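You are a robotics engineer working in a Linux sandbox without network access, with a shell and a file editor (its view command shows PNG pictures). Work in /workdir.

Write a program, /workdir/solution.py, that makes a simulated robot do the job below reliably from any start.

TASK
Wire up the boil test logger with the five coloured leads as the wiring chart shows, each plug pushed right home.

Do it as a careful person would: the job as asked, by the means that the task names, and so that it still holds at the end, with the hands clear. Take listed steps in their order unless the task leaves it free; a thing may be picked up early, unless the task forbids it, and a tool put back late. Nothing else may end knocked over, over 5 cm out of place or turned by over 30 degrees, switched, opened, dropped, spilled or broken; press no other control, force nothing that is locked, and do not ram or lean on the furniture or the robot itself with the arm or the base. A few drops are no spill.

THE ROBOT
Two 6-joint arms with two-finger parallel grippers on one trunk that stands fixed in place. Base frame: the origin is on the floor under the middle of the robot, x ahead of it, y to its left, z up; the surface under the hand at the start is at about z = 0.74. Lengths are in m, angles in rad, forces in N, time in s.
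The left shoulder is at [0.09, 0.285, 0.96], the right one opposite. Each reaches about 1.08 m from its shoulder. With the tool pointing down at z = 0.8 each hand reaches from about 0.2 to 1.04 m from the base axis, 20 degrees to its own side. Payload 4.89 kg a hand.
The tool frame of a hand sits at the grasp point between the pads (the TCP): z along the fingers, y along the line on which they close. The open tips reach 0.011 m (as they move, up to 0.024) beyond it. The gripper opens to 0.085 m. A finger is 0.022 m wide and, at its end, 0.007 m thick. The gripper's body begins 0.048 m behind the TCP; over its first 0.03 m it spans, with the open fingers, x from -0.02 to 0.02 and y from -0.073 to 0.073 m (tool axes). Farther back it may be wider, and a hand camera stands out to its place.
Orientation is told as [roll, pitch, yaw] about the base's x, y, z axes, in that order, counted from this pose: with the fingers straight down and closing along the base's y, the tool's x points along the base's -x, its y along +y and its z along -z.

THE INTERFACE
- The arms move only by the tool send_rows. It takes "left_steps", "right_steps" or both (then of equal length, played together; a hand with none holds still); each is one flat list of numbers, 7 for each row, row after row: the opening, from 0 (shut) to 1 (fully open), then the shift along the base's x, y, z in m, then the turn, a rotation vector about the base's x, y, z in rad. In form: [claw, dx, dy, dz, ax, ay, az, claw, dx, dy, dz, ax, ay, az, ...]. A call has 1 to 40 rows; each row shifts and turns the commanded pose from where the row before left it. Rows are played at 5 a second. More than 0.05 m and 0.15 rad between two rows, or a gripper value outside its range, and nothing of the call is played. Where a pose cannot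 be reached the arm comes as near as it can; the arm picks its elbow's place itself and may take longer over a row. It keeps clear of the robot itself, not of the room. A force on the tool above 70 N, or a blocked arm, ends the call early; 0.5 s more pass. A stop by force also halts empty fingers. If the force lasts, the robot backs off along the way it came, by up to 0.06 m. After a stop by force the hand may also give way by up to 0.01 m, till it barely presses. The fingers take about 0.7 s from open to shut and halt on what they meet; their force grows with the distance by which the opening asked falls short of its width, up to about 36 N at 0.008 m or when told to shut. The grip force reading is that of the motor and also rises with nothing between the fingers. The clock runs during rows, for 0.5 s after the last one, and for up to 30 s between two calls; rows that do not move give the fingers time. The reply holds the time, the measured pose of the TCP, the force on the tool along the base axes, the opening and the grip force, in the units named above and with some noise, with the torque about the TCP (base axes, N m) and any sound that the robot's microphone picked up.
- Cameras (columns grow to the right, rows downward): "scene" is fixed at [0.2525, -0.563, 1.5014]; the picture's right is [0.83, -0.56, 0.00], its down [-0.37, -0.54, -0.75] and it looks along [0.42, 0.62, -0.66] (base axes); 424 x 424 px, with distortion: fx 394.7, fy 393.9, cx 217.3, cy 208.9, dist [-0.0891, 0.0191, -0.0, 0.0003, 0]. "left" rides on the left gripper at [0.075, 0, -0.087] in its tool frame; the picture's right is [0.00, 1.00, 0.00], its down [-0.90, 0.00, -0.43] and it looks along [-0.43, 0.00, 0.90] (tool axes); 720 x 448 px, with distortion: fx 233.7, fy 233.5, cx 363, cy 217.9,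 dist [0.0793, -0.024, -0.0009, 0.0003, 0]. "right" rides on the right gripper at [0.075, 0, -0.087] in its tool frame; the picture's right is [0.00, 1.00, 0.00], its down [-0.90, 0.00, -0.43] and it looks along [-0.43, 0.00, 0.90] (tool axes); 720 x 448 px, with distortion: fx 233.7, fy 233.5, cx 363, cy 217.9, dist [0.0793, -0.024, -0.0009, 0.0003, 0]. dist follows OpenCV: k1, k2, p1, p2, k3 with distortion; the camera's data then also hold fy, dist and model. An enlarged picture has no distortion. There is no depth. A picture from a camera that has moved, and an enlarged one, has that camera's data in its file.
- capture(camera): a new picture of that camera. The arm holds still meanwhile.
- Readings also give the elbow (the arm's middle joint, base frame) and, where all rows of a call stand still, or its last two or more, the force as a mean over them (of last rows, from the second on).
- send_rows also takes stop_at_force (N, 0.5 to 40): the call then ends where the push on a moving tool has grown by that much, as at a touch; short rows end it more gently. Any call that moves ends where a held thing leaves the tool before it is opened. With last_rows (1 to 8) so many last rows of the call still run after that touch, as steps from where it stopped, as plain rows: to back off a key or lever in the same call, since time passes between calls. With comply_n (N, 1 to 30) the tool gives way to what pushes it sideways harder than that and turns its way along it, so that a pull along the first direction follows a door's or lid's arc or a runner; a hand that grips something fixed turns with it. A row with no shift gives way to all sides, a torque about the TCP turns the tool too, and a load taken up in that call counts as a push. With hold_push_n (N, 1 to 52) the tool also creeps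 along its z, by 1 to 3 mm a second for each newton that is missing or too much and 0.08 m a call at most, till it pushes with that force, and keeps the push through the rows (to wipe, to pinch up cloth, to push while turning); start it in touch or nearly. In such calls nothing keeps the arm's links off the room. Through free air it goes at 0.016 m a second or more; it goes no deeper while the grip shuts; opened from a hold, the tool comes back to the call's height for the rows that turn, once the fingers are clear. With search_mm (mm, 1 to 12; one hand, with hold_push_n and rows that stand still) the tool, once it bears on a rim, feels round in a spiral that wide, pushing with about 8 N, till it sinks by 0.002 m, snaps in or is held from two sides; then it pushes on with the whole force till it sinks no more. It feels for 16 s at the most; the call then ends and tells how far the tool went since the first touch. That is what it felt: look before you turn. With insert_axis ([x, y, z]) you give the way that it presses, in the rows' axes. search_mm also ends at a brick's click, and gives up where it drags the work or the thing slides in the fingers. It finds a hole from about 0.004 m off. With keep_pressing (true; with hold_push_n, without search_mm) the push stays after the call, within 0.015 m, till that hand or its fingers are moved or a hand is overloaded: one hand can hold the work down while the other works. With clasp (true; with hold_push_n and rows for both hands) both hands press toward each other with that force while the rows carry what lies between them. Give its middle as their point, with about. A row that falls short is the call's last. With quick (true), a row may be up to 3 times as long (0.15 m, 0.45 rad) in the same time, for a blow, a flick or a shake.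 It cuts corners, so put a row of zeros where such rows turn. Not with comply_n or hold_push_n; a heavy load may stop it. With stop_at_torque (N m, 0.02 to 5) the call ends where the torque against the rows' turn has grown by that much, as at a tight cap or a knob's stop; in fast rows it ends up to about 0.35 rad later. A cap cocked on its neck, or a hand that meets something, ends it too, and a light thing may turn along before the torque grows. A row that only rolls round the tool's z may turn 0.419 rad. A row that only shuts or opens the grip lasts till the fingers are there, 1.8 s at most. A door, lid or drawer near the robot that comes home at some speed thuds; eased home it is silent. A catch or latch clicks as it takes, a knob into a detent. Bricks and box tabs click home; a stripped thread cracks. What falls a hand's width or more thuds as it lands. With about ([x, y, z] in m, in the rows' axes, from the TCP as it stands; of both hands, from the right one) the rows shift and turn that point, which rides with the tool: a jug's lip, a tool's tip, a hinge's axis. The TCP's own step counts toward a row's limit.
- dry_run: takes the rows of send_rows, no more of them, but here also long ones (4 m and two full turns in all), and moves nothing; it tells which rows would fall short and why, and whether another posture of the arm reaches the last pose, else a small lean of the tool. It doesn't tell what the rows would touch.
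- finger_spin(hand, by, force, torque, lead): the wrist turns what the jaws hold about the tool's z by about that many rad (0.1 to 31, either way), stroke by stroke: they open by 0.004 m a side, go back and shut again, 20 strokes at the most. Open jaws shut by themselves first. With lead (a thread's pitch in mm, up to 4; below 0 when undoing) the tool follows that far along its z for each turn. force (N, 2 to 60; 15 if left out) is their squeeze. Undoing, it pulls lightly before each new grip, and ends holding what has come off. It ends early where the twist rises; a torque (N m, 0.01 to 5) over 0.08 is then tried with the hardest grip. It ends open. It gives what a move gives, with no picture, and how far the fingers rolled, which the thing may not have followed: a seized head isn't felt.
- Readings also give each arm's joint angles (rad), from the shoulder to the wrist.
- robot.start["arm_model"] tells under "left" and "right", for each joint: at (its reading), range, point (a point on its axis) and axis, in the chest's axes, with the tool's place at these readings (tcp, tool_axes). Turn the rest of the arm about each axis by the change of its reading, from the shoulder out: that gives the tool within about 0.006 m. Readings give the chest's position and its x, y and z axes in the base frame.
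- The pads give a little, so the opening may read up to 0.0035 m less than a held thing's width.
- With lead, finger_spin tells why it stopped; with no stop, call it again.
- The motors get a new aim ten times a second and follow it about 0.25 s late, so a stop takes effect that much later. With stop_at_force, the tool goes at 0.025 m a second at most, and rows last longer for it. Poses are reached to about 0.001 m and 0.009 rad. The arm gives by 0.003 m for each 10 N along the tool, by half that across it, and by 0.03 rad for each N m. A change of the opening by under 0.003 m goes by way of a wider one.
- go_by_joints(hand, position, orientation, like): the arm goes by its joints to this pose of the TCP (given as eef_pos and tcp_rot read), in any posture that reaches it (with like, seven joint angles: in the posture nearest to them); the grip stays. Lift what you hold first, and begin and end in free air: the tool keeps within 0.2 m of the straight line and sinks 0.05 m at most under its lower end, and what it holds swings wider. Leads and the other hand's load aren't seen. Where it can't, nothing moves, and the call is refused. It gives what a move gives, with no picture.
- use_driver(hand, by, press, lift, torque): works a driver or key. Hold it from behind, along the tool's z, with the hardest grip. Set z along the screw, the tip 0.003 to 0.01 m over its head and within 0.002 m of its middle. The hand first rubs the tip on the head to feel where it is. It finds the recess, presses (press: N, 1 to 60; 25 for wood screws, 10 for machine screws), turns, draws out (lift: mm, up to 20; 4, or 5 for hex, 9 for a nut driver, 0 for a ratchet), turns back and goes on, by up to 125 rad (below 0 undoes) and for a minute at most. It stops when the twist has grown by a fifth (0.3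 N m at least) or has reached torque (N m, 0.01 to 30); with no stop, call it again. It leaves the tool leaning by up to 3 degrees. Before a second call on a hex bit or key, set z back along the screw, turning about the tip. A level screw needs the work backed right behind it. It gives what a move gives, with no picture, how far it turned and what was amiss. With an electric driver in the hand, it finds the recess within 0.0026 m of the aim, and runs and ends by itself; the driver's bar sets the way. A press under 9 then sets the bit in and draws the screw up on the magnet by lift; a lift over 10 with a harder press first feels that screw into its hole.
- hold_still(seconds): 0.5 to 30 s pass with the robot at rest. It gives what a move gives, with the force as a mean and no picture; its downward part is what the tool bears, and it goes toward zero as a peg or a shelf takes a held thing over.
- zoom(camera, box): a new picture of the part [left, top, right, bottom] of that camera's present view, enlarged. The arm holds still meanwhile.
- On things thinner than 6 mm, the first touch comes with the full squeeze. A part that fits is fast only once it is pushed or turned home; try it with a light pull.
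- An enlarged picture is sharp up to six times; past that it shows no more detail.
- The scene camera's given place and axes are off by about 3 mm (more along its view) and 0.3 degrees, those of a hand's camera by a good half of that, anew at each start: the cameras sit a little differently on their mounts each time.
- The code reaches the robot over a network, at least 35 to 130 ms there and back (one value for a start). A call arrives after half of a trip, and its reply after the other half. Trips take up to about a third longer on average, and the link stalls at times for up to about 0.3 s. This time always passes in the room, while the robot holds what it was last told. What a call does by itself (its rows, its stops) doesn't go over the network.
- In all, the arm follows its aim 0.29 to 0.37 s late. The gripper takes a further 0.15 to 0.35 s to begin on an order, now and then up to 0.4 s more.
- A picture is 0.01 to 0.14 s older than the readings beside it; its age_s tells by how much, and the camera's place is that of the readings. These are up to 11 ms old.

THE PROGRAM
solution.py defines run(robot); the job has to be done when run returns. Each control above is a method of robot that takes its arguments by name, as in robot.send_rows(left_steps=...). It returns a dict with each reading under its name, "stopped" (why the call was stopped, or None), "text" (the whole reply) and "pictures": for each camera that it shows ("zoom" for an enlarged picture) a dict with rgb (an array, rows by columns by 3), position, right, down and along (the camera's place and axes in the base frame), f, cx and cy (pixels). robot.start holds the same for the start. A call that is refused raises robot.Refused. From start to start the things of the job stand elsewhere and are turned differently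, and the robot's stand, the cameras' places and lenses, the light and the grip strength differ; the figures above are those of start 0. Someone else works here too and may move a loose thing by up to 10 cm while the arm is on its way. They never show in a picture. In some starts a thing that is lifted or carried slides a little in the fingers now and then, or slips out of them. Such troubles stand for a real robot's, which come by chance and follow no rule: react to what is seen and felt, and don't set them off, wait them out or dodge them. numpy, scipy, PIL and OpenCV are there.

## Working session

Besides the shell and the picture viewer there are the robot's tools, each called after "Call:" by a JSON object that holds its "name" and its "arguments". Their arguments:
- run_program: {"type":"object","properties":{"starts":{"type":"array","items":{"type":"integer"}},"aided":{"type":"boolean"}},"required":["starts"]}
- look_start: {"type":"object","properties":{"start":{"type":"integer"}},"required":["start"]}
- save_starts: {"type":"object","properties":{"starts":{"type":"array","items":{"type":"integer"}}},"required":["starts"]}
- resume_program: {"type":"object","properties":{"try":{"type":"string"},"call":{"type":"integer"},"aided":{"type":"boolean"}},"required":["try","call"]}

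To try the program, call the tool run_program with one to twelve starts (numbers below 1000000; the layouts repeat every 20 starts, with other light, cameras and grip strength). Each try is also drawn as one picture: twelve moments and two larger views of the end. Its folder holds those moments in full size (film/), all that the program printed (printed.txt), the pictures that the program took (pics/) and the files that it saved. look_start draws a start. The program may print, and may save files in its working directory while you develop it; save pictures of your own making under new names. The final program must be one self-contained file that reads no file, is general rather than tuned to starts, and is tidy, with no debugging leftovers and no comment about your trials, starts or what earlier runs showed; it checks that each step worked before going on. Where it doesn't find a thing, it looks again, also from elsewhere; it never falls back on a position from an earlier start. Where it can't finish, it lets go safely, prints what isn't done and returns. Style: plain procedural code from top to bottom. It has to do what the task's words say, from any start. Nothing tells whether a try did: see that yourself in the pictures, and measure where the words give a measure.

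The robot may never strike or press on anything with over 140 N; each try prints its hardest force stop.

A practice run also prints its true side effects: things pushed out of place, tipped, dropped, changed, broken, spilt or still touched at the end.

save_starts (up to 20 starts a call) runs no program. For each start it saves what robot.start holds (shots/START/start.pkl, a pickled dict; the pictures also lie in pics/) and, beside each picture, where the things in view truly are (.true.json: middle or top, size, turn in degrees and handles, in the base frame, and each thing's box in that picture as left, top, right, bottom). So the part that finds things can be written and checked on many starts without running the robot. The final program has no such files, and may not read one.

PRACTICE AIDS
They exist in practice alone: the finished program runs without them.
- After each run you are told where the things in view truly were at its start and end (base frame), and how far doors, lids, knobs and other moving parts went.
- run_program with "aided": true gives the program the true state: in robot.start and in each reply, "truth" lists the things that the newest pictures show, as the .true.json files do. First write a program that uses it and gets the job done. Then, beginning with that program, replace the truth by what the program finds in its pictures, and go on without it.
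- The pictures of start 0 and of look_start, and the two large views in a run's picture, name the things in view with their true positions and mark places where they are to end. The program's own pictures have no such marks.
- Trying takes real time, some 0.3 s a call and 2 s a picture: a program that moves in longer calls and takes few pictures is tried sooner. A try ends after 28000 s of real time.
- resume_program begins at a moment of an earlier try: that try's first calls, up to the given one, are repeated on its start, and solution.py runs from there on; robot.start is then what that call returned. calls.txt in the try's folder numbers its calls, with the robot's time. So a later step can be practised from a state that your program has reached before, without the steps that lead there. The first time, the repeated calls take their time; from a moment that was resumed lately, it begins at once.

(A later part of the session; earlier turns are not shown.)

```bash
cd /workdir && ls && cat src/10_head.py src/20_geom.py src/30_arm.py
```

```text
__pycache__
build.sh
cam.py
core.py
data
lib0.py
mont.py
pics
runs
shots
solution.py
src
start0
surv.py
t1.py
t2.py
t3.py
t4.py
t5.py
t6.py
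v
"""Wires the boil test logger: five coloured leads, ten plugs, as the wiring chart shows."""
import itertools

import cv2
import numpy as np
from scipy import ndimage
from scipy.optimize import least_squares, minimize
from scipy.spatial.transform import Rotation

# ---------------------------------------------------------------- the things (lengths in m)

WIRING = {"blue": ("WATER", "T1"), "yellow": ("FLAME", "T3"), "green": ("AIR", "T2"),
          "grey": ("DATA", "SCALE"), "red": ("OUT", "DC")}

# The panel frame: origin at the logger's middle socket, x into the boxes, y to the left, z up.
SOCKETS = {"WATER": 0.325, "FLAME": 0.270, "AIR": 0.215, "T1": 0.110, "T2": 0.055, "T3": 0.0,
           "SCALE": -0.055, "DC": -0.110, "DATA": -0.225, "OUT": -0.345}
SOCKET_HEIGHT = 0.040
PLATE = (0.044, 0.034)
# Each box: y from, y to, top, colour of its face.
BOXES = [(0.185, 0.355, 0.045, (100, 105, 115)), (-0.140, 0.140, 0.080, (30, 32, 38)),
         (-0.280, -0.170, 0.050, (175, 175, 178)), (-0.380, -0.310, 0.045, (175, 75, 15))]

# The plug frame: origin in the middle of the body, x toward the pins, z up.
THERMO = dict(size=(0.030, 0.025, 0.013), pin=0.014, pin_width=0.016, holes=(0.0055, -0.0055))
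PLUGS = {"blue": THERMO, "yellow": THERMO, "green": THERMO,
         "grey": dict(size=(0.028, 0.017, 0.010), pin=0.009, pin_width=0.012, holes=(0.0,)),
         "red": dict(size=(0.028, 0.013, 0.013), pin=0.010, pin_width=0.0055, holes=(0.0,))}
COLOUR_OF = {socket: colour for colour, pair in WIRING.items() for socket in pair}
BOOT_LENGTH, BOOT_RADIUS, CABLE_RADIUS = 0.008, 0.0033, 0.00175

# ---------------------------------------------------------------- the robot

HANDS = ("left", "right")
SIDE = {"left": 1, "right": -1}
BENCH_GUESS = 0.74
FULL_OPEN = 0.085
TOOL_DOWN = np.diag([-1.0, 1.0, -1.0])
UP = np.array([0.0, 0.0, 1.0])


# ---------------------------------------------------------------- geometry and cameras

def turn(roll=0.0, pitch=0.0, yaw=0.0):
    return Rotation.from_euler("xyz", [roll, pitch, yaw]).as_matrix()


def tool_axes(roll=0.0, pitch=0.0, yaw=0.0):
    return turn(roll, pitch, yaw) @ TOOL_DOWN


def wrap(angle):
    return (angle + np.pi) % (2 * np.pi) - np.pi


def camera_axes(pic):
    return np.array([pic["right"], pic["down"], pic["along"]], float)


def remounted(pic, error):
    """The picture with its camera shifted and turned by the error of its mount."""
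    axes = camera_axes(pic)
    right, down, along = Rotation.from_rotvec(error[3:]).as_matrix().T @ axes
    return dict(pic, position=pic["position"] + error[:3] @ axes, right=right, down=down, along=along)


def slopes(pic, points):
    local = (np.asarray(points, float) - pic["position"]) @ camera_axes(pic).T
    depth = np.maximum(local[..., 2], 1e-3)
    return local[..., 0] / depth, local[..., 1] / depth


def project(pic, points):
    x, y = slopes(pic, points)
    if "dist" in pic:
        k1, k2, p1, p2, k3 = pic["dist"]
        r2 = np.minimum(x * x + y * y, 3.5)
        gain = 1 + r2 * (k1 + r2 * (k2 + r2 * k3))
        x, y = (x * gain + 2 * p1 * x * y + p2 * (r2 + 2 * x * x),
                y * gain + 2 * p2 * x * y + p1 * (r2 + 2 * y * y))
    return np.stack([pic["f"] * x + pic["cx"], pic.get("fy", pic["f"]) * y + pic["cy"]], -1)


def in_picture(pic, pixels, margin=1):
    height, width = pic["rgb"].shape[:2]
    u, v = pixels[..., 0], pixels[..., 1]
    return (u >= margin) & (v >= margin) & (u < width - 1 - margin) & (v < height - 1 - margin)


def behind_open_fingers(pic, points):
    x, y = slopes(pic, points)
    x = np.abs(x)
    return ((y > 0.08) & (x > 0.29) & (x < 0.66)) | ((y > 0.31) & (x > 0.27)) | (y > 0.56)


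def sample(image, pixels):
    """The image's values at an array of pixel places."""
    flat = np.asarray(pixels, np.float32).reshape(-1, 2)
    count = len(flat)
    flat = np.pad(flat, ((0, -count % 256), (0, 0))).reshape(-1, 256, 2)
    values = cv2.remap(image, flat, None, cv2.INTER_LINEAR, borderMode=cv2.BORDER_REPLICATE)
    return values.reshape((-1,) + image.shape[2:])[:count].reshape(pixels.shape[:-1] + image.shape[2:])


def grid(first, second):
    return np.meshgrid(first, second, indexing="ij")


# ---------------------------------------------------------------- moving and looking

def new_state(robot):
    """All that the program knows: the last readings, each hand's commanded pose, and what it has measured."""
    start = robot.start
    return dict(robot=robot, reading=start,
                aim={hand: dict(at=np.array(start[hand + "_eef_pos"], float),
                                axes=tool_axes(*start[hand + "_tcp_rot"]), opening=FULL_OPEN) for hand in HANDS},
                mount={hand: np.zeros(6) for hand in HANDS})


def measured(state, hand):
    reading = state["reading"]
    return np.array(reading[hand + "_eef_pos"], float), tool_axes(*reading[hand + "_tcp_rot"])


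def force(state, hand):
    return np.array(state["reading"][hand + "_force"], float)


def rows_to(state, hand, at=None, axes=None, opening=None, step=0.035, swing=0.12):
    """Rows that take the commanded pose straight to the given one."""
    aim = state["aim"][hand]
    at = aim["at"] if at is None else np.asarray(at, float)
    axes = aim["axes"] if axes is None else axes
    opening = aim["opening"] if opening is None else opening
    shift, rotation = at - aim["at"], Rotation.from_matrix(axes @ aim["axes"].T).as_rotvec()
    count = int(np.ceil(max(np.linalg.norm(shift) / step, np.linalg.norm(rotation) / swing, 1e-3)))
    aim.update(at=at, axes=axes, opening=opening)
    return [[opening / FULL_OPEN, *(shift / count), *(rotation / count)]] * count


def still_rows(state, hand, count):
    return [[state["aim"][hand]["opening"] / FULL_OPEN, 0, 0, 0, 0, 0, 0]] * count


def play(state, hand, rows, **options):
    """Sends rows to one hand. False if they were cut short; the aim is then where the hand stands."""
    for first in range(0, len(rows), 40):
        steps = [float(value) for row in rows[first:first + 40] for value in row]
        state["reading"] = state["robot"].send_rows(**{hand + "_steps": steps}, **options)
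        aim, (at, axes) = state["aim"][hand], measured(state, hand)
        stopped = state["reading"]["stopped"]
        if stopped or "hold_push_n" in options:
            aim["at"] = at
        if stopped and "measured one" in stopped or Rotation.from_matrix(axes @ aim["axes"].T).magnitude() > 0.15:
            aim.update(at=at, axes=axes)
        if stopped:
            return False
    return True


def move(state, hand, at=None, axes=None, opening=None, step=0.035, settle=2):
    rows = rows_to(state, hand, at, axes, opening, step)
    return play(state, hand, rows + still_rows(state, hand, settle))


def trim(state, hand, point, goal, within=0.0004, tries=3):
    """Nudges the hand until a point of the tool frame is measured at the goal. Gives the distance left."""
    for attempt in range(tries + 1):
        at, axes = measured(state, hand)
        error = goal - (at + axes @ point)
        if np.linalg.norm(error) < within or attempt == tries or np.linalg.norm(error) > 0.01:
            return np.linalg.norm(error)
        move(state, hand, state["aim"][hand]["at"] + (0.7 if attempt else 1.0) * error, settle=1)


def set_fingers(state, hand, opening):
    state["aim"][hand]["opening"] = opening
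    play(state, hand, still_rows(state, hand, 5))
    return state["reading"][hand + "_gripper_width"]


def look(state, hand):
    pic = state["robot"].capture(camera=hand)["pictures"][hand]
    return remounted(pic, state["mount"][hand])


def hand_camera(state, hand):
    """The hand's camera as it stands now, without taking a picture."""
    first = state["robot"].start["pictures"][hand]
    first_at = np.array(state["robot"].start[hand + "_eef_pos"], float)
    at, axes = measured(state, hand)
    change = axes @ tool_axes(*state["robot"].start[hand + "_tcp_rot"]).T
    return dict(first, position=at + change @ (first["position"] - first_at),
                **{name: change @ first[name] for name in ("right", "down", "along")})


def look_closely(state, hand, point, half_width):
    """An enlarged picture round a point, reaching half_width (m) to either side."""
    camera = remounted(hand_camera(state, hand), state["mount"][hand])
    height, width = camera["rgb"].shape[:2]
    half = np.clip(camera["f"] * half_width / np.linalg.norm(point - camera["position"]), width / 12, width / 3)
    half = np.array([half, half * height / width])
    middle = np.clip(project(camera, point), half, np.array([width, height]) - half)
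    box = [int(value) for value in np.r_[middle - half, middle + half]]
    return remounted(state["robot"].zoom(camera=hand, box=box)["pictures"]["zoom"], state["mount"][hand])
```

```bash
cd /workdir && cat src/40_panel.py src/91_aided.py src/92_collect.py; cat cam.py; cat mont.py; nproc; free -g
```

```text
# ---------------------------------------------------------------- finding the sockets

def panel_pattern():
    """Points over the fronts of the boxes, in the panel frame, and their colours."""
    y, z = (a.ravel() for a in grid(np.arange(-0.378, 0.355, 0.006), np.arange(-0.033, 0.022, 0.006)))
    colour = np.full((len(y), 3), np.nan)
    for low, high, _, face in BOXES:
        colour[(y > low) & (y < high)] = face
    for place in SOCKETS.values():
        colour[(abs(y - place) < PLATE[0] / 2) & (abs(z) < PLATE[1] / 2)] = (145, 147, 150)
    keep = ~np.isnan(colour[:, 0])
    return np.stack([0 * y, y, z], -1)[keep], colour[keep]


def panel_likeness(pics, points, colours):
    """How well the pictures show those colours at each set of points (sets by points by 3)."""
    total, weight = 0.0, 0.0
    for pic in pics:
        pixels = project(pic, points)
        seen = (in_picture(pic, pixels) & ~behind_open_fingers(pic, points))[..., None].astype(np.float32)
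        count = seen.sum((1, 2)) + 1e-6
        found = sample(pic["rgb"], pixels).astype(np.float32)
        found = (found - (found * seen).sum(1, keepdims=True) / count[:, None, None]) * seen
        wanted = (colours - (colours * seen).sum(1, keepdims=True) / count[:, None, None]) * seen
        spread = np.sqrt((found ** 2).sum((1, 2)) * (wanted ** 2).sum((1, 2))) + 1e-6
        total, weight = total + count * (found * wanted).sum((1, 2)) / spread, weight + count
    return total / np.maximum(weight, 0.35 * len(pics) * len(colours))


def find_panel(pics):
    """The row of boxes as (x, y, yaw) of the panel frame, or None."""
    points, colours = panel_pattern()
    colours = colours.astype(np.float32)

    def likeness(poses, every=1):
        poses = np.atleast_2d(poses)
        heading = np.stack([-np.sin(poses[:, 2]), np.cos(poses[:, 2]), 0 * poses[:, 2]], -1)
        origin = np.c_[poses[:, :2], np.full(len(poses), BENCH_GUESS + SOCKET_HEIGHT)]
        some = points[::every]
        placed = origin[:, None] + some[None, :, 1:2] * heading[:, None] + some[None, :, 2:] * UP
        return panel_likeness(pics, placed, colours[::every])

    poses = np.array(list(itertools.product(np.arange(0.6, 1.03, 0.01), np.arange(-0.2, 0.33, 0.012),
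                                            np.arange(-0.2, 0.21, 0.04))))
    scores = np.concatenate([likeness(part, 7) for part in np.array_split(poses, 40)])
    fits = [minimize(lambda pose: -likeness(pose)[0], start, method="Nelder-Mead",
                     options=dict(initial_simplex=start + np.r_[[[0, 0, 0]], np.diag([0.01, 0.01, 0.04])],
                                  xatol=5e-4, fatol=1e-3))
            for start in poses[np.argsort(-scores)[:10]]]
    best = min(fits, key=lambda fit: fit.fun)
    0 and print(f"panel at {np.round(best.x, 3)}, likeness {-best.fun:.2f}")
    return best.x if -best.fun > 0.7 else None


def on_panel(state, point):
    """A point of the panel frame in the base frame."""
    return state["origin"] + np.asarray(point, float) @ turn(yaw=state["yaw"]).T


def hole_places(socket):
    return [np.array([0.0, SOCKETS[socket] + offset, 0.0]) for offset in PLUGS[COLOUR_OF[socket]]["holes"]]


def find_holes(state, pic, socket):
    """The pixels of a socket's holes, from left to right; none unless all are seen as dark spots on the plate."""
    pitch = 0.00025
    down, across = grid(np.arange(-56, 57) * pitch, np.arange(-84, 85) * pitch)
    points = on_panel(state, np.stack([0 * down, SOCKETS[socket] - across, -down], -1))
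    pixels = project(pic, points)
    if not in_picture(pic, pixels).all() or behind_open_fingers(pic, points[30:-30, 30:-30]).any():
        return []
    grey = sample(pic["rgb"], pixels).astype(np.float32).mean(-1)
    light, dark = np.percentile(grey, 60), grey[25:-25, 30:-30].min()
    if dark > 0.7 * light:
        return []
    spots, _ = ndimage.label(grey < (light + dark) / 2)
    rim = np.r_[spots[0], spots[-1], spots[:, 0], spots[:, -1]]
    darkness = np.clip(2 * (light - grey) / (light - dark) - 0.5, 0, 1)
    middles = [ndimage.center_of_mass(darkness * ndimage.binary_dilation(spots == spot, iterations=4))
               for spot in range(1, spots.max() + 1)
               if spot not in rim and 8e-6 < (spots == spot).sum() * pitch ** 2 < 1.3e-4]
    if len(middles) != len(hole_places(socket)):
        return []
    return [project(pic, on_panel(state, [0, SOCKETS[socket] - (column - 84) * pitch, (56 - row) * pitch]))
            for row, column in sorted(middles, key=lambda middle: middle[1])]


def fit_panel_and_mounts(state, views):
    """Fits the panel's pose and the errors of both camera mounts to the holes seen in the views."""
    sightings = []
    for hand, pic in views:
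        seen = [(socket, place, pixel) for socket in SOCKETS
                for place, pixel in zip(hole_places(socket), find_holes(state, remounted(pic, state["mount"][hand]), socket))]
        if seen:
            sightings.append((hand, pic, *map(np.array, zip(*seen))))

    def adopt(values):
        state.update(origin=values[:3], yaw=values[3], mount=dict(left=values[4:10], right=values[10:]))

    def misses():
        return [project(remounted(pic, state["mount"][hand]), on_panel(state, places)) - pixels
                for hand, pic, _, places, pixels in sightings]

    def residuals(values):
        adopt(values)
        return np.concatenate([miss.ravel() for miss in misses()] + [values[4:] * 50])

    start = np.r_[state["origin"], state["yaw"], state["mount"]["left"], state["mount"]["right"]]
    adopt(least_squares(residuals, start, x_scale=1e-3, loss="soft_l1", f_scale=0.3).x)
    counts = dict.fromkeys(SOCKETS, 0)
    for (_, _, sockets, _, _), miss in zip(sightings, misses()):
        for socket in set(sockets[np.linalg.norm(miss, axis=1) < 1.0]):
            counts[socket] += 1
    print("fit", np.round(state["origin"], 4), round(state["yaw"], 4), np.round(state["mount"]["left"] * 1e3, 1), np.round(state["mount"]["right"] * 1e3, 1), list(counts.values()), np.concatenate(misses()).std().round(2))
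    return counts


def park(state, hand):
    """Takes a hand up and out to its own side, clear of the things and of the other arm."""
    at = state["aim"][hand]["at"]
    rows = rows_to(state, hand, [at[0], at[1], max(at[2], BENCH_GUESS + 0.16)])
    rows += rows_to(state, hand, [0.5, 0.42 * SIDE[hand], BENCH_GUESS + 0.3], tool_axes(), FULL_OPEN, step=0.045)
    return play(state, hand, rows)


def survey_panel(state):
    """Finds the boxes from afar, then measures the sockets and the camera mounts from close by."""
    pics = [state["robot"].start["pictures"][hand] for hand in HANDS]
    pose = find_panel(pics)
    for x, y, pitch in ((0.55, 0.2, -0.6), (0.62, 0.3, -0.7), (0.48, 0.16, -0.5)):
        if pose is not None:
            break
        for hand in HANDS:
            move(state, hand, [x, y * SIDE[hand], BENCH_GUESS + 0.25], tool_axes(pitch=pitch))
        pose = find_panel([look(state, hand) for hand in HANDS])
    if pose is None:
        return False
    state.update(origin=np.r_[pose[:2], BENCH_GUESS + SOCKET_HEIGHT], yaw=pose[2])
    # Each view: y in the panel frame, distance from the panel, height, roll, pitch, yaw.
    stations = dict(left=[(0.27, 0.08, 0.06, 0, -0.6, 0), (0.24, 0.07, 0.04, 0, -0.4, 0.5), (0.16, 0.07, 0.07, 0.45, -0.8, 0),
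                          (0.09, 0.08, 0.03, 0, -0.15, -0.5), (0.03, 0.07, 0.06, -0.45, -0.7, 0)],
                    right=[(-0.32, 0.08, 0.06, 0, -0.6, 0), (-0.25, 0.07, 0.04, 0, -0.4, -0.5), (-0.17, 0.07, 0.07, -0.45, -0.8, 0),
                           (-0.11, 0.08, 0.03, 0, -0.15, 0.5), (-0.03, 0.07, 0.06, 0.45, -0.7, 0)])
    views = []
    park(state, "right")
    for aside in (0.0, 0.03):
        for hand in HANDS:
            for y, distance, height, roll, pitch, yaw in stations[hand]:
                move(state, hand, on_panel(state, [-distance - aside, y - aside, height]),
                     tool_axes(roll, pitch, yaw + state["yaw"]), FULL_OPEN, settle=3)
                views.append((hand, state["robot"].capture(camera=hand)["pictures"][hand]))
            park(state, hand)
        if min(fit_panel_and_mounts(state, views).values()) >= 2:
            state["bench"] = state["origin"][2] - SOCKET_HEIGHT
            return True
    return False


import json
LOG = []
def snap(state, hand, tag):
    r = state["robot"].capture(camera=hand)
    p = r["pictures"][hand]
    LOG.append(dict(tag=tag, hand=hand, position=list(map(float, p["position"])), truth=r.get("truth"), mount=list(state["mount"][hand]), origin=list(state["origin"]), yaw=state["yaw"]))
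    json.dump(LOG, open("log.json", "w"))
    return r["truth"]

def true_plugs(truth, colour):
    out = []
    things = truth["things"] if isinstance(truth, dict) else truth
    for t in things:
        if t["name"] == colour + " plug":
            h = np.radians(t["yaw"] + 90)
            k = PLUGS[colour]
            at = np.array(t["centre"]) - (k["pin"] - BOOT_LENGTH) / 2 * np.array([np.cos(h), np.sin(h), 0])
            out.append(dict(at=at, yaw=h, tilt=t["tilt"]))
    return out

LEAN = 0.25
def run(robot):
    state = new_state(robot)
    if not survey_panel(state):
        print("no panel"); return
    for colour in ("green", "blue", "yellow", "grey", "red"):
        hand = "left" if PLUGS[colour] is THERMO else "right"
        k = PLUGS[colour]
        todo = list(WIRING[colour])
        while todo:
            y = np.mean([SOCKETS[s] for s in WIRING[colour]])
            move(state, hand, on_panel(state, [-0.16, y, 0.2]), tool_axes(), FULL_OPEN)
            truth = snap(state, hand, "survey")
            plugs = [p for p in true_plugs(truth, colour) if p["at"][2] < 0.765]
            print(colour, [(np.round(p["at"], 3).tolist(), round(np.degrees(p["yaw"])), p["tilt"]) for p in plugs])
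            if not plugs: break
            plugs.sort(key=lambda p: -p["at"][1]); todo.sort(key=lambda s: -SOCKETS[s])
            plug, socket = min(zip(plugs, todo), key=lambda ps: abs(ps[0]["at"][1] - on_panel(state, [0, SOCKETS[ps[1]], 0])[1]))
            todo.remove(socket)
            if abs(wrap(plug["yaw"])) > 1.3: print("too turned"); continue
            axes = tool_axes(0, -LEAN, plug["yaw"])
            fwd = turn(yaw=plug["yaw"])[:, 0]
            plug["at"][2] = state["bench"] + k["size"][2] / 2
            tip = plug["at"] - 0.001 * fwd; tip[2] = state["bench"] + 0.0012 + 0.011 * np.sin(LEAN)
            pad = np.array([0, 0, 0.024])
            at = tip - axes @ pad
            move(state, hand, at + 0.06 * UP - 0.015 * fwd, axes, k["size"][1] + 0.016)
            look_closely(state, hand, plug["at"], 0.045)
            move(state, hand, at + 0.018 * UP)
            trim(state, hand, pad, tip + 0.018 * UP, 0.0007, 2)
            ok = move(state, hand, state["aim"][hand]["at"] - 0.018 * UP, step=0.008)
            f0 = force(state, hand)
            w = set_fingers(state, hand, 0.0)
            t, a = measured(state, hand)
            held = a.T @ (plug["at"] + (k["size"][0] / 2 + k["pin"]) * fwd - t); held[1] = 0
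            print("  grip", w, f0, force(state, hand), "held", np.round(held, 4))
            move(state, hand, state["aim"][hand]["at"] + 0.06 * UP - 0.01 * fwd, step=0.015)
            look_closely(state, hand, state["aim"][hand]["at"] + axes @ held - 0.02 * fwd, 0.035)
            axes = tool_axes(0, -LEAN, state["yaw"]); inward = turn(yaw=state["yaw"])[:, 0]
            hole = on_panel(state, [0, SOCKETS[socket], 0])
            rows = rows_to(state, hand, hole - 0.02 * inward + 0.03 * UP - axes @ held, axes, step=0.02)
            rows += rows_to(state, hand, hole - 0.005 * inward - axes @ held, step=0.015)
            play(state, hand, rows + still_rows(state, hand, 2))
            e = trim(state, hand, held, hole - 0.005 * inward)
            look_closely(state, hand, hole - 0.02 * inward, 0.035)
            def depth():
                t, a = measured(state, hand); return (t + a @ held - hole) @ inward
            play(state, hand, rows_to(state, hand, state["aim"][hand]["at"] + (0.005 + k["pin"] + 0.012) * inward, step=0.0015), stop_at_force=22)
            print(f"  {socket} trim {e*1e3:.1f} depth {depth()*1e3:.1f} of {k['pin']*1e3} F", force(state, hand), state["reading"][hand + "_gripper_width"], state["reading"].get("sound"))
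            set_fingers(state, hand, k["size"][1] + 0.014)
            look_closely(state, hand, hole - 0.02 * inward, 0.035)
            move(state, hand, state["aim"][hand]["at"] + 0.05 * UP - 0.005 * inward, step=0.02, settle=0)
        if colour in ("yellow", "red"):
            move(state, hand, on_panel(state, [-0.16, y, 0.2]), tool_axes(), FULL_OPEN)
            snap(state, hand, "end")
            park(state, hand)

import pickle
def run(robot):
    state = new_state(robot)
    if not survey_panel(state):
        print("no panel"); return
    out = []
    for hand, ys in (("left", (0.27, 0.07)), ("right", (-0.08, -0.27))):
        for y in ys:
            move(state, hand, on_panel(state, [-0.18, y, 0.17]), tool_axes(pitch=0.12), FULL_OPEN, settle=3)
            r = robot.capture(camera=hand)
            d = dict(hand=hand, y=y, full=remounted(r["pictures"][hand], state["mount"][hand]), truth=r["truth"])
            d["zooms"] = [look_closely(state, hand, on_panel(state, [x, y, -0.04]), 0.17) for x in (-0.115, -0.28)]
            out.append(d)
        park(state, hand)
    pickle.dump(dict(views=out, origin=state["origin"], yaw=state["yaw"], mount=state["mount"]), open("survey.pkl", "wb"))
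import numpy as np, cv2, json, glob
def load(path):
    path=path.rsplit('.',1)[0] if path.endswith(('.png','.json')) else path
    d=json.load(open(path+'.json'))
    for k in ('position','right','down','along','dist'):
        if k in d: d[k]=np.array(d[k],float)
    d['rgb']=cv2.imread(path+'.png')[:,:,::-1].copy()
    return d
def axes(p): return np.array([p['right'],p['down'],p['along']])
def project(p,X):
    q=(np.asarray(X,float)-p['position'])@axes(p).T
    z=np.maximum(q[...,2],1e-4)
    x,y=q[...,0]/z,q[...,1]/z
    if 'dist' in p:
        k1,k2,p1,p2,k3=p['dist']; r2=x*x+y*y; r2c=np.minimum(r2,3.5)
        s=1+r2c*(k1+r2c*(k2+r2c*k3))
        x,y=x*s+2*p1*x*y+p2*(r2+2*x*x), y*s+p1*(r2+2*y*y)+2*p2*x*y
    return np.stack([p['f']*x+p['cx'],p.get('fy',p['f'])*y+p['cy']],-1)
def rays(p,uv):
    uv=np.asarray(uv,float)
    K=np.array([[p['f'],0,p['cx']],[0,p.get('fy',p['f']),p['cy']],[0,0,1.]])
    n=cv2.undistortPointsIter(uv.reshape(-1,1,2),K,p.get('dist',np.zeros(5)),None,None,(3,30,1e-8)).reshape(uv.shape)
    d=np.concatenate([n,np.ones(uv.shape[:-1]+(1,))],-1)@axes(p)
    return d/np.linalg.norm(d,axis=-1,keepdims=True)
def on_z(p,uv,z):
    d=rays(p,uv); t=(z-p['position'][2])/d[...,2]
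    return p['position']+d*t[...,None]
def tri(obs):
    A=np.zeros((3,3)); b=np.zeros(3)
    for p,uv in obs:
        d=rays(p,uv); M=np.eye(3)-np.outer(d,d); A+=M; b+=M@p['position']
    return np.linalg.solve(A,b)
def ortho(p,o,eu,ev,nu,nv):
    u,v=np.meshgrid(np.arange(nu),np.arange(nv))
    X=np.asarray(o)+u[...,None]*np.asarray(eu)+v[...,None]*np.asarray(ev)
    m=project(p,X).astype(np.float32)
    return cv2.remap(p['rgb'],m[...,0],m[...,1],cv2.INTER_LINEAR)
from scipy.spatial.transform import Rotation as Rot
def fix(p,x):
    x=np.asarray(x,float); A=axes(p); q=dict(p); q['position']=p['position']+x[:3]@A
    q['right'],q['down'],q['along']=Rot.from_rotvec(x[3:6]).as_matrix().T@A
    return q
import sys, cv2, numpy as np
def mont(files, out, cols, scale=1.0, labels=None):
    ims=[cv2.imread(f) if isinstance(f,str) else f for f in files]
    ims=[cv2.resize(i,None,fx=scale,fy=scale,interpolation=cv2.INTER_AREA if scale<1 else cv2.INTER_CUBIC) for i in ims]
    h=max(i.shape[0] for i in ims); w=max(i.shape[1] for i in ims)
    rows=(len(ims)+cols-1)//cols
    M=np.zeros((rows*h,cols*w,3),np.uint8)
    for k,i in enumerate(ims):
        r,c=divmod(k,cols); M[r*h:r*h+i.shape[0],c*w:c*w+i.shape[1]]=i
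        if labels: cv2.putText(M,str(labels[k]),(c*w+4,r*h+16),0,0.55,(0,255,255),1)
    cv2.imwrite(out,M)
if __name__=='__main__':
    mont(sys.argv[4:],sys.argv[1],int(sys.argv[2]),float(sys.argv[3]),[f.split('/')[-1][:-4] for f in sys.argv[4:]])
2
               total        used        free      shared  buff/cache   available
Mem:               3           0           3           0           0           3
Swap:              0           0           0
```

```bash
cd /workdir && ls runs | head -60; ls runs/007_start0/pics | head -80; cat t5.py; cat t6.py
```

```text
002_start1
003_start0
004_start0
004_start1
004_start2
004_start3
004_start4
004_start5
004_start6
004_start7
004_start8
004_start9
005_start0
006_start0
007_start0
007_start4
008_start20
008_start21
008_start22
008_start23
008_start24
008_start25
008_start26
008_start27
008_start28
008_start29
009_start30
009_start31
009_start32
009_start33
009_start34
009_start35
009_start36
009_start37
009_start38
009_start39
000_left.json
000_left.png
000_right.json
000_right.png
000_scene.json
000_scene.png
004_left.json
004_left.png
006_left.json
006_left.png
008_left.json
008_left.png
011_left.json
011_left.png
013_left.json
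013_left.png
017_right.json
017_right.png
020_right.json
020_right.png
022_right.json
022_right.png
025_right.json
025_right.png
027_right.json
027_right.png
031_left.json
031_left.png
034_zoom.json
034_zoom.png
041_zoom.json
041_zoom.png
047_zoom.json
047_zoom.png
051_zoom.json
051_zoom.png
055_left.json
055_left.png
057_zoom.json
057_zoom.png
064_zoom.json
064_zoom.png
068_zoom.json
068_zoom.png
072_zoom.json
072_zoom.png
076_left.json
076_left.png
078_zoom.json
078_zoom.png
087_zoom.json
087_zoom.png
090_zoom.json
090_zoom.png
094_zoom.json
094_zoom.png
097_left.json
097_left.png
100_zoom.json
100_zoom.png
107_zoom.json
107_zoom.png
112_zoom.json
112_zoom.png
116_zoom.json
116_zoom.png
119_left.json
119_left.png
122_zoom.json
122_zoom.png
127_zoom.json
127_zoom.png
133_zoom.json
133_zoom.png
137_zoom.json
137_zoom.png
140_left.json
140_left.png
142_zoom.json
142_zoom.png
from core import *
import pickle
from mont import mont
def mosaic(d,res=0.0007):
    X,Y=grid(0.02-np.arange(0,0.42,res),0.45-np.arange(0,0.88,res))
    P=d['origin']+np.stack([X,Y,0*X-0.037],-1)
    out=np.zeros(X.shape+(3,),np.uint8); best=np.full(X.shape,9.)
    for v in d['views']:
        for p in v['zooms']:
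            px=project(p,P); ok=in_picture(p,px)&~behind_open_fingers(p,P)
            c=np.linalg.norm(P-p['position'],axis=-1)
            m=ok&(c<best); best[m]=c[m]; im=sample(p['rgb'],px); im=np.clip(im*(110/np.median(p['rgb'])),0,255)
            out[m]=im[m]
    return out[:,:,::-1]
if __name__=='__main__':
  for name,ss in (('a',range(20,30)),('b',range(30,40))):
    mont([mosaic(pickle.load(open(f'data/survey{s}.pkl','rb')),0.00095) for s in ss],f'v/{name}.png',2,1,list(ss))
from core import *
import pickle
rows=[]
for s in range(20,40):
    d=pickle.load(open(f'data/survey{s}.pkl','rb'))
    for v in d['views']:
        p=v['zooms'][0]; L=np.log(cv2.GaussianBlur(p['rgb'].astype(np.float32),(0,0),1)+3)
        C=np.stack([L[...,0]-L[...,1],L[...,2]-L[...,1],L[...,1]],-1)
        b=np.median(C.reshape(-1,3),0)
        X,Y=grid(np.arange(-0.2,-0.03,0.002),v['y']+np.arange(-0.12,0.12,0.002)); P=d['origin']+np.stack([X,Y,0*X-0.04],-1)
        ok=in_picture(p,project(p,P))&~behind_open_fingers(p,P); t=sample(C,project(p,P))[ok]-b
        rows.append(('bench10',np.percentile(t,10,0))); rows.append(('bench90',np.percentile(t,88,0))); rows.append(('b',b))
        T=v['truth']['things'] if isinstance(v['truth'],dict) else v['truth']
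        for t in T:
            if 'plug' not in t['name']: continue
            h=np.radians(t['yaw']+90); e=np.array([np.cos(h),np.sin(h),0]); k=PLUGS[t['name'].split()[0]]
            c=np.array(t['centre'])-(k['pin']-0.008)/2*e
            for nm,q in ((t['name'],c+0.006*e+[0,0,k['size'][2]/2]),('boot',c-(k['size'][0]/2+0.005)*e+[0,0,0.002]),('pin '+t['name'][:4],c+(k['size'][0]/2+0.006)*e+[0,0,0.002]+k['holes'][0]*np.array([-e[1],e[0],0]))):
                px=project(p,q)
                if in_picture(p,px,20) and not behind_open_fingers(p,q): rows.append((nm,sample(C,px[None])[0]-b))
for nm in sorted({r[0] for r in rows}):
    a=np.array([r[1] for r in rows if r[0]==nm]); print(nm.ljust(12),len(a),*np.round(np.percentile(a,[3,50,97],axis=0).T,2))
```

View /workdir/start0/pics/000_scene.png

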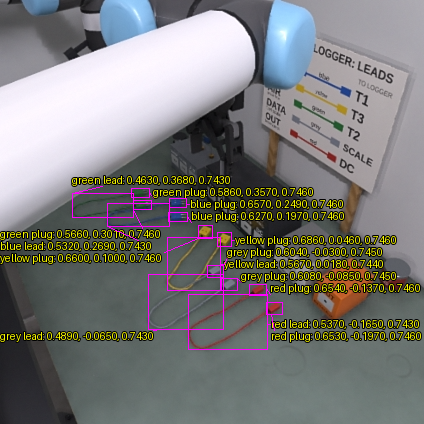

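```bash
cd /workdir/runs/007_start0/pics && ls *zoom.png | tr '\n' ' ' && cd /workdir && python3 mont.py v/a.png 4 0.62 runs/007_start0/pics/{034,041,047,051}_zoom.png runs/007_start0/pics/{122,127,133,137}_zoom.png $(ls runs/007_start0/pics/*zoom.png | tail -12)
```

```text
034_zoom.png 041_zoom.png 047_zoom.png 051_zoom.png 057_zoom.png 064_zoom.png 068_zoom.png 072_zoom.png 078_zoom.png 087_zoom.png 090_zoom.png 094_zoom.png 100_zoom.png 107_zoom.png 112_zoom.png 116_zoom.png 122_zoom.png 127_zoom.png 133_zoom.png 137_zoom.png 142_zoom.png 149_zoom.png 154_zoom.png 157_zoom.png 166_zoom.png 173_zoom.png 179_zoom.png 182_zoom.png 190_zoom.png 197_zoom.png 203_zoom.png 206_zoom.png 212_zoom.png 219_zoom.png 225_zoom.png 228_zoom.png 
```

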